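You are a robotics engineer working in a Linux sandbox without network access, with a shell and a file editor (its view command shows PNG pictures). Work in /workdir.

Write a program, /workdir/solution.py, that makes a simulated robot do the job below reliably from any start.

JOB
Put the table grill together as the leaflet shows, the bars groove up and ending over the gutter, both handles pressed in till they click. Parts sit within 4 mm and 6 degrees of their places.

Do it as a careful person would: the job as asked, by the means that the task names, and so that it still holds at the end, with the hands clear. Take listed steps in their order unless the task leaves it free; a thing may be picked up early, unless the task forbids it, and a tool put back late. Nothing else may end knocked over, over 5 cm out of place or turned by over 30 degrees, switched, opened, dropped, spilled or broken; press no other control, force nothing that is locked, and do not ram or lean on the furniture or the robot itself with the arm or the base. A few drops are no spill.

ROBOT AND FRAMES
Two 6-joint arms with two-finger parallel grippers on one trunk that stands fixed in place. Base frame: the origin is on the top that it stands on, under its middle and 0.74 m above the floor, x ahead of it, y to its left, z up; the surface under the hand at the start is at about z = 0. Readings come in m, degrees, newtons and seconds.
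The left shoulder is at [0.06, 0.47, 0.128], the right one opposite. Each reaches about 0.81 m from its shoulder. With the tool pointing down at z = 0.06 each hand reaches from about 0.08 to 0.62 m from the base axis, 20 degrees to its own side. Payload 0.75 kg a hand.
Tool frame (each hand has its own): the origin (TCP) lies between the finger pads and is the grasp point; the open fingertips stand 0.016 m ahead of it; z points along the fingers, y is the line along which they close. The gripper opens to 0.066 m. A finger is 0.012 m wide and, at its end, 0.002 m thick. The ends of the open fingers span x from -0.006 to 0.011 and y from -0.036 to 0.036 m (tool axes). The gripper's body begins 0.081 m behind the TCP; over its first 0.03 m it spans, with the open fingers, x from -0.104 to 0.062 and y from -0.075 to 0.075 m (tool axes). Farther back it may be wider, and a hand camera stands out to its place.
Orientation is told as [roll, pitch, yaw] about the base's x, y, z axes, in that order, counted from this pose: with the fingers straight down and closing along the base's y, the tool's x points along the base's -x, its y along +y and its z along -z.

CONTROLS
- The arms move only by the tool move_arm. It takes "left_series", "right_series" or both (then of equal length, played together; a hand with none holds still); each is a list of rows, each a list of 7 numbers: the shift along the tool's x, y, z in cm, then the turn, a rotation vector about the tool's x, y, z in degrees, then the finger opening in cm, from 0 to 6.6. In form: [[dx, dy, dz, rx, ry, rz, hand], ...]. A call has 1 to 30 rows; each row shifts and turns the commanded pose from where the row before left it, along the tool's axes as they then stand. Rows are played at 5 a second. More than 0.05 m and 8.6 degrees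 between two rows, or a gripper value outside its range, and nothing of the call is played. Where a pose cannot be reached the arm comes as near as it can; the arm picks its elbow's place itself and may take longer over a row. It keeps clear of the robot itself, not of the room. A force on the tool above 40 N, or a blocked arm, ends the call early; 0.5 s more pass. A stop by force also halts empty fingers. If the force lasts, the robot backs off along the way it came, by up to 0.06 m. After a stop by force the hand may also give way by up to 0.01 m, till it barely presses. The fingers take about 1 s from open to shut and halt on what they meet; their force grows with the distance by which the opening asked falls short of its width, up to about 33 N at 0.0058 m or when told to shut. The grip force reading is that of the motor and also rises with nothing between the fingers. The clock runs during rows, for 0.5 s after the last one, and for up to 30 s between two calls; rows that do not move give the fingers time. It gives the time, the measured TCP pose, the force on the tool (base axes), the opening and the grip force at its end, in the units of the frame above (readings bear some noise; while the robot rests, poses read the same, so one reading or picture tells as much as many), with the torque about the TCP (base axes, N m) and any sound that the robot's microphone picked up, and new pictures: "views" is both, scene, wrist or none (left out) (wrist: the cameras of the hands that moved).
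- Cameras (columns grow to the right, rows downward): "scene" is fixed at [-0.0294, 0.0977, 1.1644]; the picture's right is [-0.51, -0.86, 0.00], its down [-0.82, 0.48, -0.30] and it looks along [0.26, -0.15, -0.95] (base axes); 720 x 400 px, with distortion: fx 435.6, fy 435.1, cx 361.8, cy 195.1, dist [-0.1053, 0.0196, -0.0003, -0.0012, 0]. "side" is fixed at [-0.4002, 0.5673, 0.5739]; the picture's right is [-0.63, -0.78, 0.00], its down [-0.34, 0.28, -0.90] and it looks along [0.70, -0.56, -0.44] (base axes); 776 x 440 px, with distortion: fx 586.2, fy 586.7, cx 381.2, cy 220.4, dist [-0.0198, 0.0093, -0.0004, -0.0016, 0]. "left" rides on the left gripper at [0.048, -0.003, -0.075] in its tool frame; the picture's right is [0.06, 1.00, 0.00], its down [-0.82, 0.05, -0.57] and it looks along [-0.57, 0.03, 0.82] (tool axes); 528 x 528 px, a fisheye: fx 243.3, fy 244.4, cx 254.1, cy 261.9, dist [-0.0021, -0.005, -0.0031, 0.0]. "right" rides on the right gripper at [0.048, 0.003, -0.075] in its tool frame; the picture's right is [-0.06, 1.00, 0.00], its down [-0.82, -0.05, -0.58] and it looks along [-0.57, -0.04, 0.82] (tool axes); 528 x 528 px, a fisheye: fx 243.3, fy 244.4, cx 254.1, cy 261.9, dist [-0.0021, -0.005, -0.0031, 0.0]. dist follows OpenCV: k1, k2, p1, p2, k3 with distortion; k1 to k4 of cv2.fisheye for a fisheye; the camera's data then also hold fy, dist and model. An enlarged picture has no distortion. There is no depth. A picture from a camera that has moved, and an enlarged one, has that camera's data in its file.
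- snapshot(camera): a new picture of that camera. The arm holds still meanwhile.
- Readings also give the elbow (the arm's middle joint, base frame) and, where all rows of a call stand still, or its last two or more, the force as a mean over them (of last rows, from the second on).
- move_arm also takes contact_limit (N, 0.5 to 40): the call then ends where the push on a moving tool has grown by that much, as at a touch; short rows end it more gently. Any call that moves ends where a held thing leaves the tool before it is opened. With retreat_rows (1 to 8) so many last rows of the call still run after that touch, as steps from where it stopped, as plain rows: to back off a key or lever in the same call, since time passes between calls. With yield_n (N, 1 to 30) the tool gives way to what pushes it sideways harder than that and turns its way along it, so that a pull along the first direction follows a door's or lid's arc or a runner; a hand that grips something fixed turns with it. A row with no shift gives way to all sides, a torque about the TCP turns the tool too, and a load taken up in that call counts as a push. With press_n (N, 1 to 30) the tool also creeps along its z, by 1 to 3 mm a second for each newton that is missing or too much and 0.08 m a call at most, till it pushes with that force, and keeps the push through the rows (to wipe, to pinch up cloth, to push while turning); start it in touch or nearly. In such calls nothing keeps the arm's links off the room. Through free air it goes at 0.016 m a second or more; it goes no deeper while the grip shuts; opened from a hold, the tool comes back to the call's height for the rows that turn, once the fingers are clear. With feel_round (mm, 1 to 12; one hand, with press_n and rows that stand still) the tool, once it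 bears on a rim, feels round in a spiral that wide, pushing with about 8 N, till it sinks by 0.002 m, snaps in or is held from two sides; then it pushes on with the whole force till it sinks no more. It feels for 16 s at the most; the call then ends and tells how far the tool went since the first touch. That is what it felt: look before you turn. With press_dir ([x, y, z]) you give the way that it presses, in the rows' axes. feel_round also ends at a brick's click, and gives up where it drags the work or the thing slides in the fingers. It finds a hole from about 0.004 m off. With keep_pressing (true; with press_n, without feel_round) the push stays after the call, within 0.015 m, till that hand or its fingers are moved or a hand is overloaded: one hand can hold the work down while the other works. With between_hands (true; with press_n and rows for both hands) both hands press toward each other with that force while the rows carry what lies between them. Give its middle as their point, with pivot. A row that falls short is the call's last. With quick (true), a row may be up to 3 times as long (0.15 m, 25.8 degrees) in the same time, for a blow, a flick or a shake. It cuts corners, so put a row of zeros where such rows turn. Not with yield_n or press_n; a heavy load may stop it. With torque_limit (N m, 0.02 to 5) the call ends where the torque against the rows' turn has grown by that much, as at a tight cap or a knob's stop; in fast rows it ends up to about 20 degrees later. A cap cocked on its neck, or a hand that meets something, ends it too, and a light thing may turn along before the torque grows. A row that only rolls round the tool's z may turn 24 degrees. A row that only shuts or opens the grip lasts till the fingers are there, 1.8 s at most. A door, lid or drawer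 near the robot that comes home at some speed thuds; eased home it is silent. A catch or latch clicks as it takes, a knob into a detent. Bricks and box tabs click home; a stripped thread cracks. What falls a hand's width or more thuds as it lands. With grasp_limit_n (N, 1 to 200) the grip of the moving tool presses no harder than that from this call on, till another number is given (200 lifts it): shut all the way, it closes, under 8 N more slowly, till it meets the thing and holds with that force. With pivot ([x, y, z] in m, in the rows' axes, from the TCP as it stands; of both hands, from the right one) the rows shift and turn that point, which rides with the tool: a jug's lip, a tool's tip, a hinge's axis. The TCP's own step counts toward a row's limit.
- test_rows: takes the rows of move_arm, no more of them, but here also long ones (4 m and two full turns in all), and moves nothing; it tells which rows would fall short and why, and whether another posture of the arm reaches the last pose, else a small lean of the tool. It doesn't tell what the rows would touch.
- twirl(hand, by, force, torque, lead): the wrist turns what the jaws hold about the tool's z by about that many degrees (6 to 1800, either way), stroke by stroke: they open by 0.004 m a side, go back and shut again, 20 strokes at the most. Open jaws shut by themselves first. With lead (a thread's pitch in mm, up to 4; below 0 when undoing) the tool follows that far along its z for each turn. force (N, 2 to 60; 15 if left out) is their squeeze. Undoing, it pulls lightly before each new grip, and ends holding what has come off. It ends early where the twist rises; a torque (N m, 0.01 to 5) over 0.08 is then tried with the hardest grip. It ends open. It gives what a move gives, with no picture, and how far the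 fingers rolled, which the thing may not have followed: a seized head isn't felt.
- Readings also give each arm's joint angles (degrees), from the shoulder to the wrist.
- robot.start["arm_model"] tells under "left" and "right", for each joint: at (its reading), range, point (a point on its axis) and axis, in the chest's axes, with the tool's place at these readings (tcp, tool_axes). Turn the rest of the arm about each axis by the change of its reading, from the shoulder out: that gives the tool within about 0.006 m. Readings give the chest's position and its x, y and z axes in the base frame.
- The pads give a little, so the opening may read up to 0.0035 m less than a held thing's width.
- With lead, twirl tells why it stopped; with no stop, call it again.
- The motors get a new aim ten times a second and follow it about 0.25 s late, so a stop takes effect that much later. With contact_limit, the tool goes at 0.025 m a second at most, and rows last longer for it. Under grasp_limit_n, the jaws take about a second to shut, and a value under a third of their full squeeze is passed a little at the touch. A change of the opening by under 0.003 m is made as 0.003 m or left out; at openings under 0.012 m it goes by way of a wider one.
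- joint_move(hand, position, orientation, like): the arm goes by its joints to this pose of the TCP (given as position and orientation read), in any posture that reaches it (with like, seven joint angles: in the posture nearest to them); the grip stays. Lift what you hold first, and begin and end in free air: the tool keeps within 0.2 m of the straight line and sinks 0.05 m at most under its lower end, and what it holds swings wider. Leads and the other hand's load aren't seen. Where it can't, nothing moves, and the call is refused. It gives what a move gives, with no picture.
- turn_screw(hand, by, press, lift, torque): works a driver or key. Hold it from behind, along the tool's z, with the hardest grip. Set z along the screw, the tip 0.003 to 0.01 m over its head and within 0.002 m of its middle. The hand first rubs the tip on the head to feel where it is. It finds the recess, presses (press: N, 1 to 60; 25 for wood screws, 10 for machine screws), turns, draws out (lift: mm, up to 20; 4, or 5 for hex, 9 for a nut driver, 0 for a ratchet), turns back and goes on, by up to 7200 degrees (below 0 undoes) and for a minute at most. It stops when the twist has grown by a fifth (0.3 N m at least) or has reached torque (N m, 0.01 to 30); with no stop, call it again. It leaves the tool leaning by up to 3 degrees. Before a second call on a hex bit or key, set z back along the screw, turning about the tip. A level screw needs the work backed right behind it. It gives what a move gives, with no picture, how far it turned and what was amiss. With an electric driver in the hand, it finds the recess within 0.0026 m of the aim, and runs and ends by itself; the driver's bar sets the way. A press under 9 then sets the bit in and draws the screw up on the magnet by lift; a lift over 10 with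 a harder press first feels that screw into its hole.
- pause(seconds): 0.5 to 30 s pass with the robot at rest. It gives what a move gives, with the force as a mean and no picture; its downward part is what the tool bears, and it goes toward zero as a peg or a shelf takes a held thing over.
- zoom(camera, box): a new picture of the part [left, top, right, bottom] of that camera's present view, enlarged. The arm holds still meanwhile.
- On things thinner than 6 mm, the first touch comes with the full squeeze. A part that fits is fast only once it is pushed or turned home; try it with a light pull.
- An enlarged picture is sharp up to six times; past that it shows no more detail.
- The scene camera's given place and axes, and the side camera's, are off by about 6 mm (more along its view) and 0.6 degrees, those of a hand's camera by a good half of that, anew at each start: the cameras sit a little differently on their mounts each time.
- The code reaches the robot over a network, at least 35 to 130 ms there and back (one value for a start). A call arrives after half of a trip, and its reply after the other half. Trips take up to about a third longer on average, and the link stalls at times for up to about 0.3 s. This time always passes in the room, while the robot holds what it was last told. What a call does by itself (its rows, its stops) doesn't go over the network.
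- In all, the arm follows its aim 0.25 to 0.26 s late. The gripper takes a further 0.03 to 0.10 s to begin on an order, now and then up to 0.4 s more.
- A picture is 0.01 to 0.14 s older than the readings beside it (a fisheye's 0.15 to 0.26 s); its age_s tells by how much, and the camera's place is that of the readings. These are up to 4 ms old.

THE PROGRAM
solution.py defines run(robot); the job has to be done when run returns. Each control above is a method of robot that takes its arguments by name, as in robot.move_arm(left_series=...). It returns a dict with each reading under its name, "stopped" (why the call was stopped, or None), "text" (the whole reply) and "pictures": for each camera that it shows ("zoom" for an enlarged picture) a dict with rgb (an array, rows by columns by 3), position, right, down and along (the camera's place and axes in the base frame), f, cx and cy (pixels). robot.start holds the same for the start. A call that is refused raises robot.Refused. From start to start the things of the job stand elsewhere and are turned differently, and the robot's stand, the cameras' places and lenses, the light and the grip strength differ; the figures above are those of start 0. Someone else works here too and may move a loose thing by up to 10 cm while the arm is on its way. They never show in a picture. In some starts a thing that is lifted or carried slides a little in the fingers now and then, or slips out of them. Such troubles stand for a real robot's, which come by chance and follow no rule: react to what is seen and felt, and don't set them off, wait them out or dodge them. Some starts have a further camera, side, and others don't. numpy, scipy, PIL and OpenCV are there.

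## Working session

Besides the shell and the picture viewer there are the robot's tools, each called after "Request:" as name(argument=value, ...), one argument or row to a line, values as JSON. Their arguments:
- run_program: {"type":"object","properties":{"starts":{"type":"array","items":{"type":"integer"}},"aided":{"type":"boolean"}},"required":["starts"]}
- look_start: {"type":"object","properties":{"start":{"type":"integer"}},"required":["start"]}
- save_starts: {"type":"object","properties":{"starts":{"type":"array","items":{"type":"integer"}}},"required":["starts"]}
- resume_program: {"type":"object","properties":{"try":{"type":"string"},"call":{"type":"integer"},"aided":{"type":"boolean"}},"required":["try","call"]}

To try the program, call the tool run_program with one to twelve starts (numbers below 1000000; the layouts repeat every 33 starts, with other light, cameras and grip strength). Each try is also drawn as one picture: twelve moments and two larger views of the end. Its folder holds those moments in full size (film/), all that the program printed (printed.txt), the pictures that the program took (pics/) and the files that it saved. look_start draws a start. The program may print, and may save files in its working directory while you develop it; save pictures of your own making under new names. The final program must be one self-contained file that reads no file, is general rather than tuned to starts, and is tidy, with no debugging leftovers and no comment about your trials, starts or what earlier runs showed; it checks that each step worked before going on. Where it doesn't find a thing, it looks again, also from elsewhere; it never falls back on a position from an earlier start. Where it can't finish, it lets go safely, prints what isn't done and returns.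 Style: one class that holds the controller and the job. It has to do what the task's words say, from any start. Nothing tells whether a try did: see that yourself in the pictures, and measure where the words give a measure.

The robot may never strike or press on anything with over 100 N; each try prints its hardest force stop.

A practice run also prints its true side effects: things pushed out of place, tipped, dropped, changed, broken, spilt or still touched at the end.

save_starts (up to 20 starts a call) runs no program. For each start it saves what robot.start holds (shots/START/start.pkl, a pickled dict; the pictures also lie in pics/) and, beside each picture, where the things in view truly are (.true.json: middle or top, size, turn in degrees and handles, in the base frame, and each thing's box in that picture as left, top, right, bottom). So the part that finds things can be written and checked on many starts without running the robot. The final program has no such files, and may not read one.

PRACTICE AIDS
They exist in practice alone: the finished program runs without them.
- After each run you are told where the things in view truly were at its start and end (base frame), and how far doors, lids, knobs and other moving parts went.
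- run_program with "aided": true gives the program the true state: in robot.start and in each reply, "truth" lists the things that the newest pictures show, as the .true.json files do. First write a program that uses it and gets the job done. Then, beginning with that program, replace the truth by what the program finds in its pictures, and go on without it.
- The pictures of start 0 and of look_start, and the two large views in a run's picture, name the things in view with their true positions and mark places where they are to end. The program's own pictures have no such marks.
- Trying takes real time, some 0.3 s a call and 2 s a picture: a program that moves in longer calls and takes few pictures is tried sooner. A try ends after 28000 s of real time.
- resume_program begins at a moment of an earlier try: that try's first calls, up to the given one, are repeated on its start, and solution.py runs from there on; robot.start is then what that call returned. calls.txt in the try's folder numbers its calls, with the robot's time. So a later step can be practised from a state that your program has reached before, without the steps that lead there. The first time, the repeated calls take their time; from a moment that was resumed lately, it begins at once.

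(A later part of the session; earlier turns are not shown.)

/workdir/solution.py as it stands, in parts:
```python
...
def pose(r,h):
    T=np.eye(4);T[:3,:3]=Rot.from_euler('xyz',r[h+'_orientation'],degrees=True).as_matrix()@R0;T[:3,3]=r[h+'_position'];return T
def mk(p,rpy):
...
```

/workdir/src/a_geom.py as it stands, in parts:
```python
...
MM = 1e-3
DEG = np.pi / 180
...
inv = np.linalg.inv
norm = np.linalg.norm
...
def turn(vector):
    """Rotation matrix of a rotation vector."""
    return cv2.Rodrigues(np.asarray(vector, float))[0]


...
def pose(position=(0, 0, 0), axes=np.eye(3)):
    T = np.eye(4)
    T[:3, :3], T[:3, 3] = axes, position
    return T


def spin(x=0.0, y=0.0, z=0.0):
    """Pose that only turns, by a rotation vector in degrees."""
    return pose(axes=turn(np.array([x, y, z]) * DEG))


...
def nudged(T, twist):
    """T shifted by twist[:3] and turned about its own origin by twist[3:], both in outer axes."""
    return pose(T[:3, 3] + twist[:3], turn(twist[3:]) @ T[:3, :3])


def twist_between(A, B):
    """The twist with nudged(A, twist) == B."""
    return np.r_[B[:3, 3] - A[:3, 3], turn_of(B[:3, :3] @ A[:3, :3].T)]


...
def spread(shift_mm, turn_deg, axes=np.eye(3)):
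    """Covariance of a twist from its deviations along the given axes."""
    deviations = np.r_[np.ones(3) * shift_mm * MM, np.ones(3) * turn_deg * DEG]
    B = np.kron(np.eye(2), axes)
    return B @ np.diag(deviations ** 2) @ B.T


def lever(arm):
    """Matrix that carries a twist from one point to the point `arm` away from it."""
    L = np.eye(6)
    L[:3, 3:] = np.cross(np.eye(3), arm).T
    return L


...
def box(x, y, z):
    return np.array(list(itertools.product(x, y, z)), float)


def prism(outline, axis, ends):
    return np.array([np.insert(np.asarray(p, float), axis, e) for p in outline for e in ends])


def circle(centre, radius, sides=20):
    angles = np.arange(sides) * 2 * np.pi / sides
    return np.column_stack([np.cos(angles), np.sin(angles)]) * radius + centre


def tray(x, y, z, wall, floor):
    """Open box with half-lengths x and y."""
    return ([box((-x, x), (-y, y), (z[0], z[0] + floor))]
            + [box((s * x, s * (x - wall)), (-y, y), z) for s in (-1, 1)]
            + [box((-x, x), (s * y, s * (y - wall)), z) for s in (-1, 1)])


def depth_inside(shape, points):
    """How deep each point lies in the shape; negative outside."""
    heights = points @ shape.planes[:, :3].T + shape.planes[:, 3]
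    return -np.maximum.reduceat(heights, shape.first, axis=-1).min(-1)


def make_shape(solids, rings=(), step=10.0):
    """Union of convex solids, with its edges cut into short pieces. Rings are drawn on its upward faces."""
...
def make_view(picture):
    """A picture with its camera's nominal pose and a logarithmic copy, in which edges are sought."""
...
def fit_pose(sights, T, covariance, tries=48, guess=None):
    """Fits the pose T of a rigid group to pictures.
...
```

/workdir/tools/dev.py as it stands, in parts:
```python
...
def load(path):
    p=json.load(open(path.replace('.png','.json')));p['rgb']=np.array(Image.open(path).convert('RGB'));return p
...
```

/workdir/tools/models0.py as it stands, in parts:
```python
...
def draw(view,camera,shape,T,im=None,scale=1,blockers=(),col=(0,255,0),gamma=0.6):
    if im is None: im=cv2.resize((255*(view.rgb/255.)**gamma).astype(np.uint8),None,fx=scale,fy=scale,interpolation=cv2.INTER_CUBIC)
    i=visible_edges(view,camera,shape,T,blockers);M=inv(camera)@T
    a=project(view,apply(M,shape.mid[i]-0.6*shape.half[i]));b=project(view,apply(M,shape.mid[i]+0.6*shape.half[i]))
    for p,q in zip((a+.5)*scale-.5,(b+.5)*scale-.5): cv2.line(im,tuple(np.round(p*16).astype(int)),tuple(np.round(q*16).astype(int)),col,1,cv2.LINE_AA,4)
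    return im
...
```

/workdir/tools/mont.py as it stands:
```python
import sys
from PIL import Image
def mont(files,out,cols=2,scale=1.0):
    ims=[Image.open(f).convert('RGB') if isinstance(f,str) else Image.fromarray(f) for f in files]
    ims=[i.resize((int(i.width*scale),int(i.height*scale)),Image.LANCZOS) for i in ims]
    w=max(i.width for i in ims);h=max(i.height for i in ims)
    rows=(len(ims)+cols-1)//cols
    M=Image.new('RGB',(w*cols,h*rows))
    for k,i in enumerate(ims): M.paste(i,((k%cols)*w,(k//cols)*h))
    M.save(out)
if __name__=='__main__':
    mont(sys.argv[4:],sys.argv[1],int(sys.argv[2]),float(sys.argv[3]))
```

```bash
cd /workdir; cp /tmp/cam.pkl data/; python3 - <<'E'
s=open('src/a_geom.py').read()
old=s[s.index('def tray'):s.index('def depth_inside')]
new='''def tray(x, y, z, wall, floor):
    """Open box with half-lengths x and y."""
    rise = (z[0] + floor, z[1])
    return ([box((-x, x), (-y, y), (z[0], rise[0]))]
            + [box((s * x, s * (x - wall)), (wall - y, y - wall), rise) for s in (-1, 1)]
            + [box((-x, x), (s * y, s * (y - wall)), rise) for s in (-1, 1)])


'''
open('src/a_geom.py','w').write(s.replace(old,new))
E
cat > src/b_parts.py <<'E'
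# ---------------------------------------------------------------- the grill's parts and their stands (mm)

NOTCHES = (-95, -57, -19, 19, 57, 95)
SIDES = (-1, 1)


def firebox_shape():
    """Its origin is on the table under the body's middle; the gutter's side is -y, the cup's end +x."""
    solids = tray(125, 80, (28, 92), 3, 4)
    solids += [box((-101, 101), (-9.3, 9.3), (32, 36)), prism(circle((96, -104), 22, 24), 2, (18, 28.7))]
    rings = [((96, -104), 18.6, 28.7)]
    for s in SIDES:
        solids += [box((s * 125, s * 143), (-40, 40), (64, 88)),
                   box((s * 101, s * 105), (-61.5, 61.5), (32, 38)),
                   box((-105, 105), (s * 61.5, s * 65.5), (32, 38)),
                   box((s * 42, s * 58), (-80, -117), (62.6, 65.7)),
                   box((s * 42, s * 58), (-114, -117), (65.7, 73.7)),
                   box((s * 42, s * 58), (-80, -85), (65.7, 73.7))]
        for t, top, floor in ((1, 101, 83), (-1, 96, 78)):
            rings.append(((s * 134, t * 28), 3.2, 88))
            for u in SIDES:
                post = [(t * 55 + u * y, z) for y, z in ((2.5, 50), (6.5, 50), (6.5, top), (4.5, top), (2.5, top - 4))]
                solids.append(prism(post, 0, (s * 115, s * 122)))
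            solids.append(box((s * 115, s * 122), (t * 52.5, t * 57.5), (floor - 6, floor)))
            hip = box((s * 100, s * 118), (t * 55, t * 73), (28,))
            solids.append(np.vstack([hip, hip + [s * 8, t * 8, -28]]))
    return make_shape(solids, rings)


def bar_shape():
    solids = []
    for s in SIDES:
        solids += [prism([(0, 0), (s * 12, 10.4), (s * 10.5, 11.3), (0, 2)], 0, (-95, 95)),
                   prism([(s * 12, 10.4), (s * 12, 18), (s * 10.5, 18), (s * 10.5, 11.3)], 0, (-95, 95))]
    return make_shape(solids)


def comb(half_length, height, depth, ends, chamfer=0):
    """A strip with six notches."""
    low = height - depth
    solids = [prism([(a, 0), (b, 0), (b, low), (b - 12.5, height), (a + 12.5, height), (a, low)], 1, ends)
              for a, b in zip(NOTCHES, NOTCHES[1:])]
    for s in SIDES:
        outline = [(95, 0), (half_length - chamfer, 0), (half_length, chamfer), (half_length, height),
                   (107.5, height), (95, low)]
        solids.append(prism([(s * x, z) for x, z in outline], 1, ends))
    return solids


def handle_shape():
    """Its origin is the middle of the grip; the pegs point along -z."""
    solids = [np.vstack([prism(circle((0, 0), 9.2), 0, (-36.7, 36.7)), prism(circle((0, 0), 7), 0, (-40, 40))])]
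    for s in SIDES:
        centre = (s * 28, 0)
        solids += [np.vstack([prism(circle(centre, 3, 16), 2, (-5, -58.8)), prism(circle(centre, 1.7, 16), 2, (-62.3,))]),
                   prism(circle(centre, 6, 16), 2, (-42.3, -38.3))]
    return make_shape(solids, step=7)


def rail_rack_shape():
    solids = [box((-100, 100), (-40, 40), (0, 5))]
    solids += [box((s * 72, s * 88), y, (5, 15.5)) for s in SIDES for y in ((-40, -27.8), (-22.2, 22.2), (27.8, 40))]
    return make_shape(solids)


SHAPES = {
    "firebox": firebox_shape(),
    "brick": make_shape([box((-100, 100), (-25, 25), (0, 20))]),
    "pan": make_shape(tray(119.5, 45.5, (0, 19), 1.8, 1.8)),
    "cup": make_shape([prism(circle((0, 0), 18, 24), 2, (0, 34))], [((0, 0), 16.5, 34)]),
    "gutter": make_shape(tray(110, 13.3, (0, 18), 1.5, 1.5)),
    "rail": make_shape(comb(121, 30, 11.15, (-2, 2), 3)),
    "bar": bar_shape(),
    "handle": handle_shape(),
    "rail rack": rail_rack_shape(),
    "bar rack": make_shape(comb(120, 20, 10, (-66, -54)) + comb(120, 20, 10, (54, 66))),
    "block": make_shape([box((-45, 45), (-50, 50), (0, 24))],
                        [((s * 28, t * 33), 3.4, 24) for s in SIDES for t in SIDES]),
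}


def finger_shape():
    """The finger on the tool's +y side, with its tip's inner face at y = 0."""
    def level(half_width, y, z):
        return box((2.5 - half_width, 2.5 + half_width), y, (z,))
    solids = [np.vstack([level(6, (0, 1.5), 16), level(22, (5.5, 25), -39)]), box((-17, 22), (6, 25), (-78, -39))]
    solids += [prism(circle((2.5 + s * 15.5, -48), 11.5, 16), 1, (6, 25)) for s in SIDES]
    return make_shape(solids)


FINGER = finger_shape()
E
cat > src/c_arm.py <<'E'
# ---------------------------------------------------------------- the arms

DOWN_AXES = np.diag([-1.0, 1.0, -1.0])
JOINTS = [0, 1, 3, 4, 5, 6]
ELBOW_SET_OFF = np.arctan2(0.05955, 0.3)


def about(axis, angles):
    """Rotation matrices about the x (0), y (1) or z (2) axis."""
    angles = np.asarray(angles)
    R = np.zeros(angles.shape + (3, 3))
    i, j = (axis + 1) % 3, (axis + 2) % 3
    R[..., axis, axis] = 1
    R[..., i, i] = R[..., j, j] = np.cos(angles)
    R[..., j, i] = np.sin(angles)
    R[..., i, j] = -R[..., j, i]
    return R


def read_pose(reply, hand):
    axes = Rotation.from_euler("xyz", reply[hand + "_orientation"], degrees=True).as_matrix() @ DOWN_AXES
    return pose(reply[hand + "_position"], axes)


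def arm_geometry(start, hand):
    model = start["arm_model"][hand]
    points = np.array(model["point"])
    signs = np.where(np.isin(JOINTS, (0, 4, 6)), np.sign(model["axis"][0][2]), 1)
    limits = np.sort(np.array(model["range"])[JOINTS] * signs[:, None] * DEG, axis=1)
    return Record(shoulder=points[1] + start["chest position"], upper=norm(points[3] - points[1]),
                  fore=norm(points[5] - points[3]), tool=norm(model["tcp"] - points[5]), signs=signs, limits=limits)


def forward(arm, q):
    """Tool poses at joint angles q, with each joint's axis and a point on it."""
    waist = about(2, q[..., 0])
    fore = waist @ about(1, q[..., 1] + q[..., 2])
    roll = fore @ about(2, q[..., 3])
    tool = roll @ about(1, q[..., 4]) @ about(2, q[..., 5])
    elbow = arm.shoulder + arm.upper * (waist @ about(1, q[..., 1] + ELBOW_SET_OFF))[..., 2]
    wrist = elbow + arm.fore * fore[..., 2]
    T = np.zeros(q.shape[:-1] + (4, 4))
    T[..., :3, :3], T[..., :3, 3], T[..., 3, 3] = tool, wrist + arm.tool * tool[..., 2], 1
    shoulder = np.broadcast_to(arm.shoulder, elbow.shape)
    axes = np.stack([waist[..., 2], waist[..., 1], waist[..., 1], fore[..., 2], roll[..., 1], tool[..., 2]], -2)
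    return T, axes, np.stack([shoulder, shoulder, elbow, wrist, wrist, wrist], -2)


def jacobian_of(arm, q):
    T, axes, points = forward(arm, q)
    return np.vstack([np.cross(axes, T[:3, 3] - points).T, axes.T])


def inverse(arm, T):
    """Joint angles, elbow up and wrist bent forward, for tool poses; and the angle left to the nearest limit."""
    wrist = T[..., :3, 3] - arm.tool * T[..., :3, 2] - arm.shoulder
    reach = norm(wrist, axis=-1)
    bend = (reach ** 2 - arm.upper ** 2 - arm.fore ** 2) / (2 * arm.upper * arm.fore)
    elbow = np.arccos(np.clip(bend, -1, 1))
    lean = np.arctan2(norm(wrist[..., :2], axis=-1), wrist[..., 2])
    lean = lean - np.arctan2(arm.fore * np.sin(elbow), arm.upper + arm.fore * np.cos(elbow))
    waist = np.arctan2(wrist[..., 1], wrist[..., 0])
    R = np.swapaxes(about(2, waist) @ about(1, lean + elbow), -1, -2) @ T[..., :3, :3]
    q = np.stack([waist, lean - ELBOW_SET_OFF, elbow + ELBOW_SET_OFF, np.arctan2(R[..., 1, 2], R[..., 0, 2]),
                  np.arccos(np.clip(R[..., 2, 2], -1, 1)), np.arctan2(R[..., 2, 1], -R[..., 2, 0])], -1)
    slack = np.minimum(q - arm.limits[:, 0], arm.limits[:, 1] - q).min(-1)
    return q, np.minimum(slack, np.minimum(elbow - 20 * DEG, q[..., 4] - 10 * DEG))
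E
cat > tools/build.py <<'E'
import glob,sys,re
files=sorted(glob.glob('/workdir/src/[a-z]_*.py'))
def text(upto='z'):
    return '\n\n'.join(open(f).read().rstrip('\n')+'\n' for f in files if f.split('/')[-1][0]<=upto)
if __name__=='__main__':
    t=text()
    open('/workdir/tools/lib.py','w').write(t)
    if 'final' in sys.argv: open('/workdir/solution.py','w').write(t)
E
python3 tools/build.py; cat > /tmp/k1.py <<'E'
import sys,pickle,time;sys.path.insert(0,'/workdir/tools')
t0=time.time()
from lib import *
print(time.time()-t0)
np.set_printoptions(precision=2,suppress=True,linewidth=200)
s,log=pickle.load(open('/workdir/runs/004_start0/log.pkl','rb'))
F=pose([.232,-.052,0])@spin(z=10)@pose([0,.0227,0])
out=[]
for h,Tc,r in log:
    if h is None or h not in r.get('pictures',{}): continue
    arm=arm_geometry(s,h);Tr=read_pose(r,h);q,sl=inverse(arm,Tr);qc,_=inverse(arm,Tc)
    v=make_view(r['pictures'][h]);g=r[h+'_finger_gap']
    X=inv(Tr)@v.T
    bl=[(FINGER,Tr@pose([0,g/2,0])),(FINGER,Tr@pose([.005,0,0])@spin(z=180)@pose([0,g/2,0]))]
    C=lever(F[:3,3]-Tr[:3,3])@spread(6,3)@lever(F[:3,3]-Tr[:3,3]).T
    f=fit_pose([(v,v.T,[(SHAPES['firebox'],np.eye(4))],bl)],F,C,tries=300)
    D=F@inv(f.T) # true = D @ nominal
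    tw=twist_between(Tr,D@Tr)
    print(h,q/DEG*arm.signs-np.array(r[h+'_joint angles'])[JOINTS],'sup %.2f n %d'%(f.support,f.count),tw[:3]*1000,tw[3:]/DEG)
    out.append(dict(h=h,Tr=Tr,Tc=Tc,q=q,qc=qc,X=X,cam=v.T,FT=f.T,info=f.information,sup=f.support,force=r[h+'_ft_force'],mom=r[h+'_moment']))
pickle.dump(out,open('/workdir/data/kin004.pkl','wb'))
E
OMP_NUM_THREADS=1 python3 /tmp/k1.py
```

```text
0.9189012050628662
right [ 0.06  0.01  0.03 -0.01  0.    0.1 ] sup 0.77 n 311 [ 0.85  1.6  -1.15] [ 1.65  1.91 -2.72]
right [ 0.03 -0.06  0.03  0.01 -0.03  0.05] sup 0.75 n 462 [-4.42  2.47 -3.22] [ 3.    1.38 -2.73]
right [-0.01 -0.02 -0.03  0.03  0.1   0.12] sup 0.78 n 593 [-7.15  2.2   0.42] [ 0.7   1.62 -2.39]
right [-0.04 -0.04 -0.04  0.06  0.02  0.02] sup 0.76 n 648 [-5.15  5.21  0.64] [ 1.16  1.89 -2.55]
right [ 0.08  0.05 -0.    0.   -0.    0.12] sup 0.72 n 232 [-6.94 -1.05 -0.91] [ 1.1   1.92 -2.34]
right [ 0.07 -0.04  0.04  0.01  0.01  0.06] sup 0.76 n 523 [-1.17  3.74  1.15] [ 0.1   1.76 -2.19]
right [-0.05  0.08 -0.17  0.01  0.13  0.03] sup 0.75 n 472 [1.8  2.37 0.7 ] [ 0.28  2.03 -2.29]
right [ 0.04 -0.07 -0.03  0.03 -0.1   0.  ] sup 0.70 n 365 [-1.87  3.05 -2.76] [ 0.91  1.15 -2.39]
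right [-0.03 -0.04  0.03  0.1   0.08 -0.03] sup 0.73 n 296 [-2.43  2.95  2.03] [ 2.53  2.54 -2.62]
right [ 0.08  0.02 -0.06  0.01  0.05  0.11] sup 0.73 n 168 [-1.58  3.18  1.82] [ 0.49  1.78 -2.86]
right [ 0.05  0.01 -0.01 -0.09 -0.03  0.06] sup 0.74 n 396 [2.94 2.2  2.41] [ 2.12  1.68 -2.6 ]
right [-0.05  0.04  0.02  0.07  0.09 -0.04] sup 0.71 n 34 [-0.18  3.65  2.29] [ 2.39  1.08 -1.18]
right [ 0.01 -0.02 -0.05  0.08  0.05 -0.  ] sup 0.76 n 373 [-2.72  5.06 -3.32] [ 1.86  0.68 -2.48]
right [ 0.03 -0.05  0.01  0.04  0.02  0.05] sup 0.75 n 446 [-5.07  2.75 -1.19] [ 2.37  2.14 -2.73]
right [ 0.09 -0.03  0.04  0.05 -0.09  0.08] sup 0.72 n 271 [1.54 2.86 1.62] [ 1.86  2.2  -2.34]
right [ 0.03  0.05  0.01 -0.05 -0.08  0.14] sup 0.75 n 432 [4.73 3.19 1.94] [ 0.69  2.09 -3.27]
right [ 0.02  0.04 -0.04  0.04 -0.03  0.07] sup 0.61 n 176 [0.18 3.35 0.97] [ 1.38  1.87 -3.24]
right [ 0.06 -0.03  0.03 -0.    0.01  0.05] sup 0.25 n 37 [-2.71 -3.23  2.08] [-0.01 -0.58  3.68]
right [ 0.03  0.01 -0.05 -0.09  0.03  0.06] sup 0.75 n 441 [ 1.54 -0.99 -1.12] [ 0.42  1.62 -3.19]
right [ 0.01  0.04 -0.03 -0.04  0.05  0.08] sup 0.74 n 495 [ 1.14  0.73 -1.24] [ 0.63  1.82 -3.11]
right [-0.03  0.07 -0.02 -0.03  0.06  0.08] sup 0.75 n 452 [ 1.57 -1.88 -0.94] [ 0.56  1.93 -2.39]
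right [-0.04 -0.03 -0.03 -0.    0.11  0.08] sup 0.77 n 395 [ 1.22 -2.46 -1.38] [ 0.38  1.27 -2.85]
left [ 0.01 -0.03  0.13 -0.04 -0.05  0.14] sup 0.70 n 420 [ 4.73 -5.37  0.89] [ 1.03 -2.96  0.79]
left [-0.02 -0.08 -0.01 -0.03 -0.    0.15] sup 0.66 n 545 [ 6.22 -3.2  -0.77] [ 1.4  -2.68  0.85]
left [ 0.04 -0.   -0.04 -0.02  0.09  0.05] sup 0.72 n 600 [ 2.75 -7.14  0.09] [ 0.64 -3.1   1.48]
left [ 0.02 -0.01 -0.04 -0.05 -0.    0.08] sup 0.69 n 251 [ 1.92 -5.23 -0.26] [ 1.1  -3.62  0.59]
left [ 0.02 -0.12  0.13 -0.05 -0.13  0.02] sup 0.72 n 296 [ 5.06 -5.12 -0.78] [ 0.78 -3.45  1.12]
left [ 0.02 -0.04 -0.04 -0.13  0.03  0.09] sup 0.68 n 300 [ 5.57 -1.4  -4.76] [ 1.44 -2.98  1.16]
left [ 0.04 -0.09  0.02 -0.01 -0.03  0.09] sup 0.73 n 605 [ 3.64 -4.53 -2.31] [ 2.11 -2.89  1.64]
left [ 0.02 -0.02  0.07 -0.08 -0.15  0.14] sup 0.73 n 575 [-0.06 -5.56 -0.51] [ 1.23 -2.33  0.24]
left [ 0.01 -0.06  0.05 -0.01 -0.01  0.09] sup 0.69 n 337 [-0.52 -5.06  2.88] [ 0.57 -3.63  1.1 ]
left [ 0.07 -0.02  0.04 -0.02 -0.07  0.04] sup 0.68 n 207 [-0.4  -5.54  2.24] [ 1.79 -3.97  1.71]
left [-0.05 -0.07  0.01  0.08 -0.03  0.04] sup 0.57 n 138 [ 2.38 -3.94  0.15] [ 1.87 -3.07  0.23]
left [-0.01 -0.05  0.06  0.06  0.06 -0.16] sup 0.70 n 79 [ 2.01 -3.41  0.53] [-0.31 -2.03 -0.99]
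left [-0.01 -0.04  0.14  0.02 -0.1   0.03] sup 0.70 n 393 [ 5.57 -4.87 -1.48] [ 0.35 -3.37  1.73]
left [-0.03 -0.08  0.11  0.04 -0.07  0.03] sup 0.71 n 624 [ 2.6  -6.87  3.08] [ 0.37 -2.83  0.99]
left [ 0.05 -0.01  0.02 -0.06 -0.    0.05] sup 0.70 n 571 [ 2.03 -7.87  1.08] [ 0.19 -3.15  0.92]
left [-0.03 -0.06  0.02  0.05 -0.02  0.05] sup 0.74 n 386 [-0.68 -4.64  1.32] [ 0.94 -3.47  0.67]
left [ 0.05 -0.05 -0.   -0.04  0.05  0.17] sup 0.74 n 271 [-0.35 -2.63  0.93] [ 1.45 -2.99  0.5 ]
left [ 0.02 -0.11  0.11  0.03 -0.06  0.07] sup 0.63 n 126 [ 0.71 -7.04  5.63] [ 0.79 -2.99  0.56]
left [ 0.01 -0.08  0.08  0.03 -0.09  0.07] sup 0.73 n 542 [ 0.44 -5.49  1.97] [ 1.7  -2.92  1.36]
left [-0.06 -0.07 -0.02  0.02  0.09  0.02] sup 0.66 n 331 [-2.95  1.04  4.41] [ 2.99 -2.92  1.96]
left [-0.01 -0.12  0.17  0.01 -0.14  0.  ] sup 0.76 n 613 [ 2.29 -5.3  -3.29] [ 1.96 -2.55  1.21]
left [-0.05 -0.04  0.01  0.03 -0.03  0.05] sup 0.68 n 207 [-2.66 -0.16  1.75] [ 3.03 -1.95  1.53]
```

```bash
cd /workdir; cat > /tmp/k2.py <<'E'
import sys,pickle,time;sys.path.insert(0,'/workdir/tools')
from lib import *
np.set_printoptions(precision=2,suppress=True,linewidth=200)
s,log=pickle.load(open('/workdir/runs/004_start0/log.pkl','rb'))
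F=pose([.232,-.052,0])@spin(z=10)@pose([0,.0227,0])
D=pickle.load(open('/workdir/data/kin004.pkl','rb'))
def grav(arm,q):
    T,ax,pt=forward(arm,q);el,wr=pt[2],pt[3];tz=T[:3,2]
    ms=[(0.8,(pt[1]+el)/2+.3*(el-pt[1])/2,1),(0.32,el+.45*(wr-el),2),(0.41,el+.85*(wr-el),3),(0.11,wr+.04*tz,4),(0.5,wr+.09*tz+0.005*T[:3,0],5)]
    tau=np.zeros(6)
    for m,p,j in ms:
        for k in range(j+1): tau[k]+=ax[k]@np.cross(p-pt[k],[0,0,-9.81*m])
    return tau
def feats(d,names):
    arm=arm_geometry(s,d['h']);J=jacobian_of(arm,d['q']);Tr=d['Tr'];R=Tr[:3,:3];B=np.kron(np.eye(2),R);tau=grav(arm,d['q'])
    p=Tr[:3,3]-[.28,0,.2]
    f={}
    f['joint']=(J,np.full(6,2*DEG))
    f['world']=(np.eye(6),np.r_[[.005]*3,[3*DEG]*3])
    f['tool']=(B,np.r_[[.004]*3,[1*DEG]*3])
    f['base']=(lever(Tr[:3,3]-arm.shoulder),np.r_[[.004]*3,[1*DEG]*3])
    f['sag']=((J*tau)[:,1:5],np.array([.3,.5,2,2])*DEG)
    f['back']=((J*np.sign(tau))[:,1:5],np.full(4,.5*DEG))
    f['lag']=(J*(d['qc']-d['q']),np.full(6,1.))
    f['lagsign']=(J*np.sign(d['qc']-d['q']),np.full(6,.5*DEG))
    f['gain']=(J*(d['q']-np.array([0,0,1.5,0,1.5,0])),np.full(6,.02))
    f['sin']=(np.hstack([J*np.sin(d['q']),J*np.cos(d['q'])]),np.full(12,1*DEG))
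    f['sin2']=(np.hstack([J*np.sin(2*d['q']),J*np.cos(2*d['q'])]),np.full(12,.5*DEG))
    f['lin']=(np.hstack([np.eye(6)*x for x in p]),np.tile(np.r_[[.02]*3,[5*DEG]*3],3))
    f['linp']=(np.hstack([np.eye(6)[:,:3]*x for x in p]),np.tile(np.r_[[.03]*3],3))
    return np.hstack([f[n][0] for n in names]),np.concatenate([f[n][1] for n in names]),[(n,f[n][0].shape[1]) for n in names]
def test(names,show=False):
  for h in('right','left'):
    ds=[d for d in D if d['h']==h and d['sup']>.5 and np.trace(d['info'])>0]
    Y=[];A=[];W=[];good=[]
    for d in ds:
        L=lever(d['Tr'][:3,3]-F[:3,3]);C=L@inv(d['info']/4+np.eye(6))@L.T
        good.append(np.sqrt(np.trace(C[:3,:3]))<0.8e-3)
        Y.append(twist_between(d['Tr'],F@inv(d['FT'])@d['Tr']));a,sd,lay=feats(d,names);A.append(a);W.append(inv(C+spread(.4,.12)))
    P=np.diag(1/sd**2)
    def sol(idx): return np.linalg.solve(P+sum(A[i].T@W[i]@A[i] for i in idx),sum(A[i].T@W[i]@Y[i] for i in idx))
    n=len(ds);res=np.array([Y[i]-A[i]@sol([j for j in range(n) if j!=i]) for i in range(n)])[good]
    x=sol(range(n));r2=np.array([Y[i]-A[i]@x for i in range(n)])[good]
    u=np.r_[[1000]*3,[1/DEG]*3]
    print(names,h,sum(good),'LOO',np.sqrt((res**2).mean(0))*u,'fit',np.sqrt((r2**2).mean(0))*u)
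    if show:
        k=0
        for nm,c in lay: print('   ',nm,x[k:k+c]*(u if nm in('world','tool','base') else 1 if nm=='lag' else 1/DEG));k+=c
if __name__=='__main__':
  test(['joint','tool'],1);test(['world','tool'],1);test(['joint','tool','base'],1);test(['joint','tool','world'],1);test(['joint','tool','world','sag','back'],1);test(['joint','tool','world','lag'],1);test(['joint','tool','world','lagsign'],1)
  test(['joint','tool','world','gain']);test(['joint','tool','world','sin']);test(['joint','tool','world','sin','sin2']);test(['tool','world','lin']);test(['tool','world','linp'])
E
OMP_NUM_THREADS=1 python3 /tmp/k2.py
```

```text
['joint', 'tool'] right 2 LOO [1.88 0.69 0.65 0.12 0.18 0.1 ] fit [1.56 0.47 0.59 0.11 0.16 0.11]
    joint [-0.6  -0.28  0.17  1.98 -0.07  1.74]
    tool [-4.42 -0.33  1.53  0.12 -0.29  0.44]
['joint', 'tool'] left 0 LOO [nan nan nan nan nan nan] fit [nan nan nan nan nan nan]
    joint [-1.2   0.52 -0.49  3.76  0.04 -1.84]
    tool [-4.37 -1.58 -0.68  0.18 -0.04 -0.46]
['world', 'tool'] right 2 LOO [3.09 1.3  2.41 0.43 0.08 0.55] fit [2.51 1.21 2.16 0.38 0.04 0.49]
    world [-2.23 -1.09  3.22  1.17  1.97 -1.38]
    tool [-4.82  0.16  3.69  0.44 -0.11  1.36]
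['world', 'tool'] left 0 LOO [nan nan nan nan nan nan] fit [nan nan nan nan nan nan]
    world [ 1.81 -2.58 -2.43  1.57 -4.33 -2.95]
    tool [-3.64 -0.61 -1.65  0.63 -0.21 -4.15]
['joint', 'tool', 'base'] right 2 LOO [0.42 0.26 0.11 0.06 0.05 0.09] fit [0.31 0.21 0.09 0.05 0.04 0.08]
    joint [-0.17  0.55  0.02  2.18 -0.36  1.99]
    tool [-5.08  0.59  0.62  0.15 -0.08  0.5 ]
    base [ 2.87 -3.98  0.39  0.38 -0.44 -0.04]
['joint', 'tool', 'base'] left 0 LOO [nan nan nan nan nan nan] fit [nan nan nan nan nan nan]
    joint [-0.6   0.09  0.12  3.82 -0.3  -1.54]
    tool [-3.78 -0.6   0.5   0.21 -0.07 -0.39]
    base [-4.35 -2.96  3.39  0.23  0.09 -0.15]
['joint', 'tool', 'world'] right 2 LOO [0.68 0.41 0.39 0.09 0.12 0.1 ] fit [0.49 0.32 0.37 0.08 0.11 0.09]
    joint [-0.18  0.12  0.03  2.2  -0.31  2.  ]
    tool [-4.9   0.56  0.62  0.16 -0.17  0.5 ]
    world [ 3.01 -3.81  1.01 -0.   -0.22 -0.01]
['joint', 'tool', 'world'] left 0 LOO [nan nan nan nan nan nan] fit [nan nan nan nan nan nan]
    joint [-0.64  0.31  0.09  3.72 -0.33 -1.73]
    tool [-3.76 -0.58  0.52  0.22 -0.07 -0.43]
    world [-4.92 -2.98  2.89  0.13 -0.12 -0.33]
['joint', 'tool', 'world', 'sag', 'back'] right 2 LOO [0.73 0.34 0.35 0.08 0.07 0.12] fit [0.48 0.27 0.34 0.07 0.07 0.1 ]
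    joint [-0.19  0.05  0.58  2.17 -0.26  1.97]
    tool [-4.88  0.6  -0.49  0.16 -0.18  0.49]
    world [ 3.   -3.51 -0.48 -0.03 -0.17 -0.05]
    sag [ 0.   -0.18 -0.26 -0.31]
    back [ 0.    0.04 -0.02  0.01]
['joint', 'tool', 'world', 'sag', 'back'] left 0 LOO [nan nan nan nan nan nan] fit [nan nan nan nan nan nan]
    joint [-0.64  0.3   0.74  3.72 -0.35 -1.73]
    tool [-3.79 -0.59  0.68  0.23 -0.08 -0.43]
    world [-4.91 -2.85  3.11  0.12 -0.13 -0.32]
    sag [ 0.   -0.22  0.08  0.49]
    back [ 0.02  0.05 -0.01 -0.  ]
['joint', 'tool', 'world', 'lag'] right 2 LOO [0.66 0.4  0.42 0.09 0.11 0.1 ] fit [0.46 0.3  0.38 0.08 0.1  0.08]
    joint [-0.18  0.13 -0.02  2.21 -0.27  2.  ]
    tool [-4.86  0.58  0.43  0.15 -0.17  0.5 ]
    world [ 3.04 -3.86  0.69  0.   -0.23 -0.02]
    lag [-0.04  0.01  0.01 -0.02  0.07  0.05]
['joint', 'tool', 'world', 'lag'] left 0 LOO [nan nan nan nan nan nan] fit [nan nan nan nan nan nan]
    joint [-0.61  0.35  0.1   3.75 -0.28 -1.73]
    tool [-3.76 -0.51  0.33  0.21 -0.07 -0.43]
    world [-4.99 -3.18  3.14  0.05 -0.18 -0.35]
    lag [-0.    0.02  0.03  0.11  0.07  0.03]
['joint', 'tool', 'world', 'lagsign'] right 2 LOO [0.66 0.39 0.44 0.1  0.13 0.1 ] fit [0.47 0.29 0.4  0.09 0.11 0.09]
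    joint [-0.19  0.13 -0.01  2.2  -0.3   2.  ]
    tool [-4.92  0.57  0.66  0.15 -0.16  0.5 ]
    world [ 2.89 -3.91  0.86 -0.02 -0.21 -0.01]
    lagsign [ 0.   -0.01  0.   -0.02  0.01  0.01]
['joint', 'tool', 'world', 'lagsign'] left 0 LOO [nan nan nan nan nan nan] fit [nan nan nan nan nan nan]
    joint [-0.64  0.32  0.08  3.73 -0.31 -1.74]
    tool [-3.74 -0.56  0.51  0.22 -0.07 -0.43]
    world [-4.92 -3.03  2.97  0.11 -0.13 -0.34]
    lagsign [ 0.    0.01  0.01  0.02 -0.   -0.  ]
['joint', 'tool', 'world', 'gain'] right 2 LOO [0.68 0.24 0.39 0.1  0.08 0.12] fit [0.46 0.17 0.36 0.08 0.08 0.1 ]
['joint', 'tool', 'world', 'gain'] left 0 LOO [nan nan nan nan nan nan] fit [nan nan nan nan nan nan]
['joint', 'tool', 'world', 'sin'] right 2 LOO [0.66 0.17 0.33 0.1  0.08 0.09] fit [0.41 0.14 0.3  0.07 0.08 0.07]
['joint', 'tool', 'world', 'sin'] left 0 LOO [nan nan nan nan nan nan] fit [nan nan nan nan nan nan]
['joint', 'tool', 'world', 'sin', 'sin2'] right 2 LOO [0.7  0.15 0.32 0.09 0.08 0.1 ] fit [0.4  0.12 0.28 0.07 0.08 0.08]
['joint', 'tool', 'world', 'sin', 'sin2'] left 0 LOO [nan nan nan nan nan nan] fit [nan nan nan nan nan nan]
['tool', 'world', 'lin'] right 2 LOO [2.86 1.57 3.14 0.21 0.18 0.1 ] fit [1.98 1.14 2.25 0.15 0.19 0.06]
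['tool', 'world', 'lin'] left 0 LOO [nan nan nan nan nan nan] fit [nan nan nan nan nan nan]
['tool', 'world', 'linp'] right 2 LOO [2.02 1.07 2.97 0.4  0.1  0.58] fit [1.3  0.79 2.01 0.33 0.07 0.52]
['tool', 'world', 'linp'] left 0 LOO [nan nan nan nan nan nan] fit [nan nan nan nan nan nan]/tmp/k2.py:45: RuntimeWarning: Mean of empty slice.
  print(names,h,sum(good),'LOO',np.sqrt((res**2).mean(0))*u,'fit',np.sqrt((r2**2).mean(0))*u)
numpy/_core/_methods.py:136: RuntimeWarning: invalid value encountered in divide
  ret = um.true_divide(
```

```bash
cd /workdir; sed -i 's/<0.8e-3/<1.6e-3/' /tmp/k2.py; cat > /tmp/k3.py <<'E'
import sys;sys.path.insert(0,'/tmp')
from k2 import *
b=['joint','tool','base']
test(b,1)
for e in('sag','back','lag','lagsign','gain','sin','sin2'): test(b+[e],e in('sag','back'))
E
OMP_NUM_THREADS=1 python3 /tmp/k3.py
```

```text
['joint', 'tool', 'base'] right 11 LOO [0.5  0.55 0.27 0.21 0.13 0.08] fit [0.44 0.48 0.24 0.19 0.12 0.07]
    joint [-0.17  0.55  0.02  2.18 -0.36  1.99]
    tool [-5.08  0.59  0.62  0.15 -0.08  0.5 ]
    base [ 2.87 -3.98  0.39  0.38 -0.44 -0.04]
['joint', 'tool', 'base'] left 8 LOO [0.27 0.34 0.35 0.08 0.11 0.1 ] fit [0.27 0.29 0.32 0.07 0.1  0.09]
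    joint [-0.6   0.09  0.12  3.82 -0.3  -1.54]
    tool [-3.78 -0.6   0.5   0.21 -0.07 -0.39]
    base [-4.35 -2.96  3.39  0.23  0.09 -0.15]
['joint', 'tool', 'base', 'sag'] right 11 LOO [0.53 0.54 0.28 0.21 0.13 0.08] fit [0.45 0.47 0.24 0.18 0.12 0.07]
    joint [-0.17  0.45  0.13  2.17 -0.33  1.99]
    tool [-5.05  0.59  0.06  0.15 -0.1   0.5 ]
    base [ 2.89 -3.74 -0.23  0.33 -0.4  -0.04]
    sag [ 0.   -0.03 -0.24 -0.22]
['joint', 'tool', 'base', 'sag'] left 8 LOO [0.28 0.35 0.39 0.09 0.1  0.1 ] fit [0.27 0.3  0.34 0.08 0.09 0.09]
    joint [-0.59  0.1   0.86  3.82 -0.3  -1.54]
    tool [-3.8  -0.65  0.29  0.2  -0.1  -0.39]
    base [-4.37 -2.75  3.3   0.3   0.1  -0.15]
    sag [-0.   -0.25 -0.2   0.37]
['joint', 'tool', 'base', 'back'] right 11 LOO [0.52 0.54 0.27 0.21 0.13 0.08] fit [0.46 0.48 0.24 0.19 0.12 0.07]
    joint [-0.17  0.49  0.02  2.18 -0.35  1.99]
    tool [-5.06  0.58  0.42  0.15 -0.09  0.5 ]
    base [ 2.87 -3.95  0.2   0.35 -0.43 -0.04]
    back [ 0.03  0.   -0.01 -0.  ]
['joint', 'tool', 'base', 'back'] left 8 LOO [0.29 0.34 0.36 0.08 0.11 0.1 ] fit [0.28 0.3  0.32 0.08 0.09 0.09]
    joint [-0.6   0.07  0.11  3.82 -0.29 -1.55]
    tool [-3.81 -0.62  0.2   0.21 -0.08 -0.39]
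    base [-4.31 -2.95  3.16  0.27  0.09 -0.15]
    back [ 0.    0.01 -0.02 -0.01]
['joint', 'tool', 'base', 'lag'] right 11 LOO [0.51 0.57 0.27 0.22 0.13 0.07] fit [0.43 0.48 0.22 0.18 0.12 0.06]
['joint', 'tool', 'base', 'lag'] left 8 LOO [0.26 0.36 0.41 0.08 0.1  0.11] fit [0.25 0.29 0.33 0.08 0.09 0.09]
['joint', 'tool', 'base', 'lagsign'] right 11 LOO [0.49 0.55 0.29 0.21 0.13 0.07] fit [0.41 0.47 0.24 0.19 0.12 0.06]
['joint', 'tool', 'base', 'lagsign'] left 8 LOO [0.28 0.34 0.43 0.08 0.11 0.11] fit [0.26 0.28 0.35 0.07 0.1  0.09]
['joint', 'tool', 'base', 'gain'] right 11 LOO [0.56 0.43 0.32 0.19 0.14 0.09] fit [0.48 0.38 0.27 0.17 0.13 0.08]
['joint', 'tool', 'base', 'gain'] left 8 LOO [0.22 0.24 0.47 0.09 0.09 0.11] fit [0.2  0.22 0.39 0.08 0.09 0.09]
['joint', 'tool', 'base', 'sin'] right 11 LOO [0.55 0.41 0.27 0.18 0.14 0.08] fit [0.46 0.36 0.22 0.16 0.13 0.07]
['joint', 'tool', 'base', 'sin'] left 8 LOO [0.25 0.24 0.45 0.09 0.09 0.09] fit [0.23 0.2  0.35 0.07 0.08 0.07]
['joint', 'tool', 'base', 'sin2'] right 11 LOO [0.57 0.41 0.27 0.18 0.14 0.09] fit [0.47 0.36 0.22 0.15 0.13 0.07]
['joint', 'tool', 'base', 'sin2'] left 8 LOO [0.28 0.26 0.41 0.08 0.09 0.09] fit [0.24 0.21 0.33 0.07 0.09 0.07]
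```

```bash
cd /workdir
cat > /tmp/k4.py <<'E'
import sys,pickle,time;sys.path.insert(0,'/workdir/tools')
from lib import *
from models0 import draw
from mont import mont
s,log=pickle.load(open('/workdir/runs/004_start0/log.pkl','rb'))
H={'right':[-5.08,0.59,0.62,0.15,-0.08,0.5],'left':[-3.78,-0.6,0.5,0.21,-0.07,-0.39]}
ims=[]
for hh in H:
  seen=set()
  for h,Tc,r in log:
    if h!=hh or h not in r.get('pictures',{}): continue
    g=r[h+'_finger_gap']
    k=round(g*100)
    if k in seen or k==0 and g>.002: continue
    seen.add(k)
    Tr=read_pose(r,h);v=make_view(r['pictures'][h]);X=inv(Tr)@v.T
    t=np.array(H[h]);cam=pose(t[:3]*MM,turn(t[3:]*DEG))@X
    im=None
    for P in(pose([-.0025,g/2,0]),spin(z=180)@pose([-.0025,g/2,0])): im=draw(v,cam,FINGER,P,im=im,scale=2,gamma=.5)
    if k in(0,2,7): ims.append(im[400:800,250:800])
mont(ims,'/tmp/fing_a.png',3,0.9)
E
OMP_NUM_THREADS=1 python3 /tmp/k4.py
```

```text
(no output)
```

View /tmp/fing_a.png

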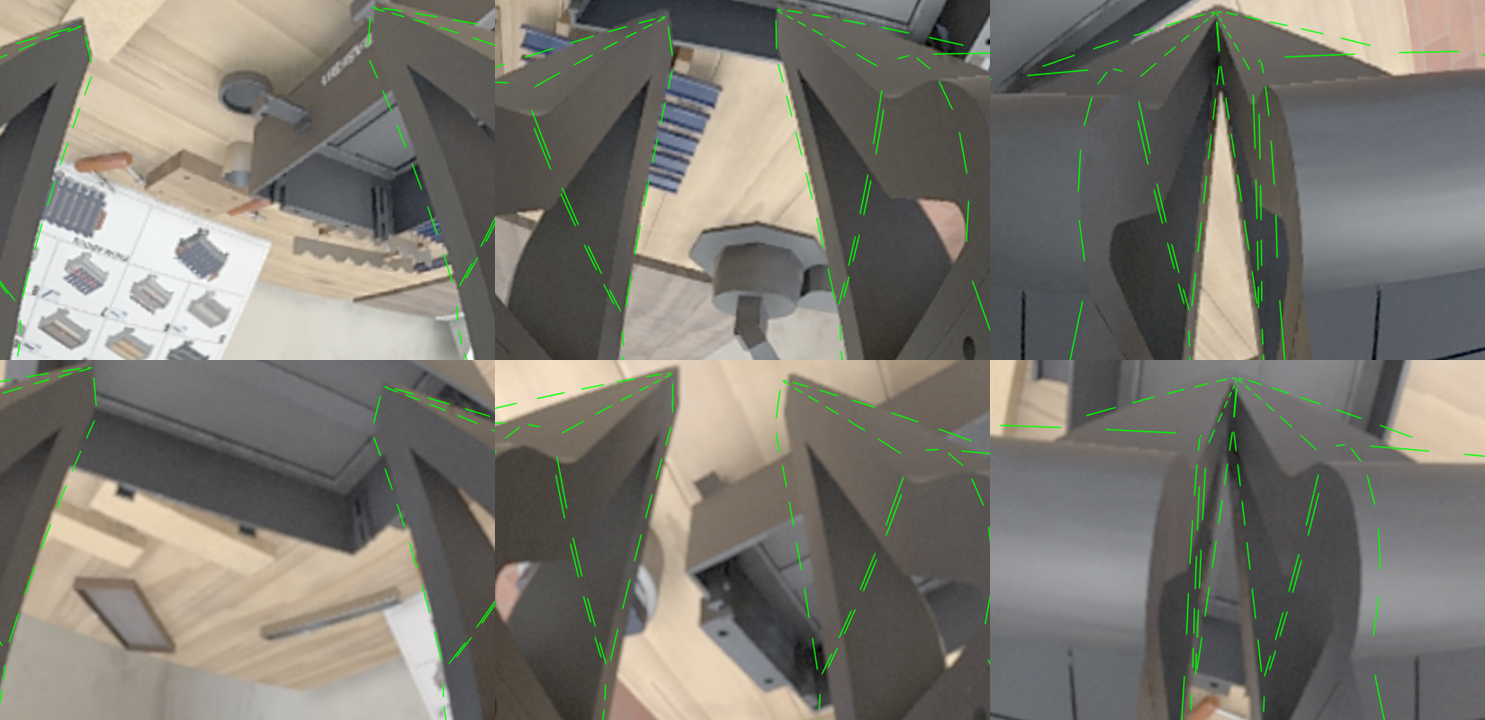

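```bash
cd /workdir
sed -i 's/box((2.5 - half_width, 2.5 + half_width), y, (z,))/box((-half_width, half_width), y, (z,))/; s/box((-17, 22), (6, 25), (-78, -39))/box((-20, 20), (6, 25), (-78, -39))/; s/circle((2.5 + s \* 15.5, -48)/circle((s * 15.5, -48)/' src/b_parts.py; python3 tools/build.py
cat > /tmp/k5.py <<'E'
import sys;sys.path.insert(0,'/tmp')
from k2 import *
import matplotlib
E
python3 -c "import matplotlib" ; cat > /tmp/k5.py <<'E'
import sys;sys.path.insert(0,'/tmp')
from k2 import *
prev={h:read_pose(s,h) for h in('left','right')}
rows=[]
for h,Tc,r in log:
    if h is None: continue
    arm=arm_geometry(s,h);q,_=inverse(arm,read_pose(r,h));qc,_=inverse(arm,Tc)
    tw=twist_between(prev[h],Tc);qb,_=inverse(arm,nudged(prev[h],tw*0.9));prev[h]=Tc
    J=jacobian_of(arm,q);tq=J.T@np.r_[r[h+'_mean force'],r[h+'_moment']]
    rows.append((h,(qc-q)/DEG,(qc-qb)/DEG,grav(arm,q),tq))
    if h=='right': print('lag',rows[-1][1],'last',rows[-1][2],'tq',tq)
for h in('right','left'):
  for j in range(6):
    R=[x for x in rows if x[0]==h]
    y=np.array([x[1][j] for x in R]);v=np.array([x[2][j] for x in R]);g=np.array([x[3][j] for x in R]);tq=np.array([x[4][j] for x in R])
    A=np.column_stack([np.ones(len(y)),np.sign(v),g,v]);c=np.linalg.lstsq(A,y,rcond=None)[0]
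    B=np.column_stack([np.ones(len(y)),y,g]);k=np.linalg.lstsq(B,tq,rcond=None)[0]
    print(h,j,c,'res',np.std(y-A@c).round(2),'of',np.std(y).round(2),' torque fit',k,np.std(tq-B@k).round(2))
E
OMP_NUM_THREADS=1 python3 /tmp/k5.py
```

```text
lag [ 2.07  0.14 -1.21 -0.99  0.27  1.59] last [-16.43   1.19  -2.34   0.12   1.11 -16.33] tq [0.04 0.07 0.52 0.04 0.15 0.02]
lag [-0.17  0.74 -0.61  0.24 -0.13 -0.52] last [ 3.97  5.42 -0.56 -2.56 -5.15  1.39] tq [-0.1  -0.03  0.09 -0.09  0.12 -0.05]
lag [-0.16  0.73 -0.96 -0.17 -0.04 -0.34] last [ -2.1    2.19  -2.7    0.42  -0.78 -11.38] tq [-0.03  0.3   0.87  0.15  0.51  0.05]
lag [-0.04  0.46 -0.82  0.58 -0.03  0.09] last [ 1.41  5.26 -8.68  2.48  5.11  0.47] tq [ 0.1   0.55  1.1  -0.01  0.76 -0.04]
lag [-0.21 -0.59  0.12  0.01 -0.15  0.53] last [-0.2  -1.45  1.72 -0.72 -1.35  3.58] tq [ 0.13 -0.22 -1.01  0.01 -0.69 -0.03]
lag [-0.27 -0.03  0.01  0.53 -0.02 -0.42] last [ 3.3  -3.    3.   -0.98  1.9   1.17] tq [ 0.04 -0.06 -0.55 -0.08 -0.34 -0.03]
lag [-0.54  0.26 -0.53  0.84  0.11  0.22] last [ -0.49   6.27 -10.4    3.12   3.12   7.19] tq [ 0.29  0.43  1.04 -0.05  0.84 -0.01]
lag [-0.33  0.1   0.47  0.31 -0.5   0.51] last [-0.07  0.11  0.22 -0.36 -0.95  3.81] tq [ 0.09 -0.23 -0.17  0.06 -0.03 -0.05]
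lag [-0.04 -0.29 -0.08  0.33  0.35 -0.71] last [ 1.39 -3.58  4.19 -2.69  0.24 -2.29] tq [ 0.1   0.02 -0.66 -0.   -0.47  0.03]
lag [-0.14  0.5  -0.81  0.04 -0.27 -0.19] last [ -4.02   2.55  -1.51   8.27  -2.58 -14.58] tq [0.07 0.26 0.91 0.01 0.51 0.03]
lag [0.02 0.03 0.01 0.79 0.2  0.08] last [ 2.08 -0.97  1.48  2.9   1.53  8.17] tq [-0.07  0.06 -0.51 -0.06 -0.35 -0.02]
lag [-0.1   0.24 -0.45 -0.07  0.04  0.57] last [-2.47 -0.26 -0.17 -0.87 -1.18  2.13] tq [ 0.02 -0.02 -0.36 -0.04 -0.19 -0.01]
lag [ 0.11  0.44 -0.61 -0.26  0.01 -0.12] last [-0.09  3.21 -4.36 -1.27  2.74 -9.79] tq [0.18 0.21 0.85 0.08 0.49 0.03]
lag [ 0.17  0.84 -1.12 -0.26  0.39  0.4 ] last [ 1.51  3.19 -3.83 -1.6   1.96  3.65] tq [-0.12  0.37  1.06  0.09  0.72 -0.04]
lag [-0.42 -0.02 -0.03  0.54 -0.06 -0.73] last [-0.7  -3.94  3.58  2.22 -1.89 -5.86] tq [ 0.14 -0.07 -0.7   0.05 -0.42  0.03]
lag [-0.03  0.77 -0.3   0.28  0.45  0.22] last [ 0.26 -3.67  1.47  1.21  1.31 10.62] tq [-0.08 -0.06 -0.63 -0.08 -0.32 -0.05]
lag [-0.08  0.74 -1.15  0.48  0.33  0.38] last [-0.03  3.99 -2.47  1.67 -0.53  0.68] tq [ 0.15  0.24  0.79 -0.17  0.4  -0.06]
lag [ 0.33 -0.    0.11  0.03  0.17 -0.21] last [ 1.27 -2.11  1.98 -3.11 -0.55 -1.03] tq [-0.01 -0.19 -0.8   0.01 -0.38  0.05]
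lag [ 0.13  0.45 -1.11  0.67  0.41 -0.4 ] last [ 1.49 -0.68 -0.67  0.44  2.91 -2.49] tq [-0.02  0.12  0.45 -0.    0.09  0.06]
lag [ 0.1   0.73 -1.27  0.51  0.46  0.05] last [ 0.48  3.4  -2.78 -1.03  0.14 10.11] tq [-0.06  0.22  0.84  0.03  0.48 -0.05]
lag [ 0.09  0.64 -1.21  0.73  0.23 -0.68] last [ 0.2   0.55 -0.52 -0.02 -0.58 -2.71] tq [-0.11  0.13  0.84  0.08  0.55  0.02]
lag [-0.31  0.79 -1.29  0.55  0.4   0.3 ] last [-0.95  2.29 -4.79  1.47  2.34  4.44] tq [ 0.11  0.35  0.99 -0.03  0.68 -0.07]
lag [ 0.17 -0.41  0.05  0.23  0.21  0.28] last [ 0.58 -1.25  2.36 -1.02  0.11  0.96] tq [ 0.04 -0.15 -0.93 -0.04 -0.57 -0.02]
lag [-0.    0.46 -1.5  -0.11  0.84 -0.43] last [ -5.29  -0.47  -1.53   0.86   2.35 -11.07] tq [-0.01  0.3   0.39  0.02 -0.01  0.04]
lag [ 2.14  0.24 -1.75 -1.32  0.63  1.54] last [-8.98  1.28 -1.36  0.    0.08 -4.98] tq [0.01 0.13 0.65 0.01 0.16 0.03]
right 0 [-0.04  0.32  0.   -0.16] res 0.3 of 0.62  torque fit [ 0.04 -0.03  0.  ] 0.1
right 1 [ 0.52  0.18 -0.07  0.05] res 0.29 of 0.39  torque fit [-0.14  0.33  0.04] 0.14
right 2 [-4.3   0.65  1.17 -0.05] res 0.26 of 0.59  torque fit [-0.79 -0.98  0.11] 0.45
right 3 [ 0.17 -0.07 -0.61  0.06] res 0.5 of 0.51  torque fit [ 0.   -0.04  0.32] 0.06
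right 4 [ 0.14  0.2  -0.08 -0.02] res 0.23 of 0.29  torque fit [ 0.1   0.09 -0.13] 0.46
right 5 [  0.05   0.28 -64.59  -0.05] res 0.49 of 0.59  torque fit [-0.01 -0.    3.8 ] 0.04
left 0 [ 0.25  0.32  0.   -0.17] res 0.34 of 0.63  torque fit [-0.02 -0.01  0.  ] 0.09
left 1 [ 0.1   0.34 -0.06  0.03] res 0.23 of 0.46  torque fit [-0.21  0.37  0.07] 0.13
left 2 [-2.85  0.56  0.8  -0.05] res 0.33 of 0.57  torque fit [-1.94 -1.09  0.53] 0.62
left 3 [-0.47 -0.09 -0.19  0.11] res 0.61 of 0.62  torque fit [-0.01 -0.01  0.04] 0.05
left 4 [ 0.13  0.03 -1.25 -0.04] res 0.16 of 0.18  torque fit [ 0.15 -1.04 -2.61] 0.53
left 5 [  0.02   0.33 -11.17  -0.04] res 0.53 of 0.56  torque fit [-0.   -0.02  0.2 ] 0.03Traceback (most recent call last):
  File "<string>", line 1, in <module>
    import matplotlib
ModuleNotFoundError: No module named 'matplotlib'
```

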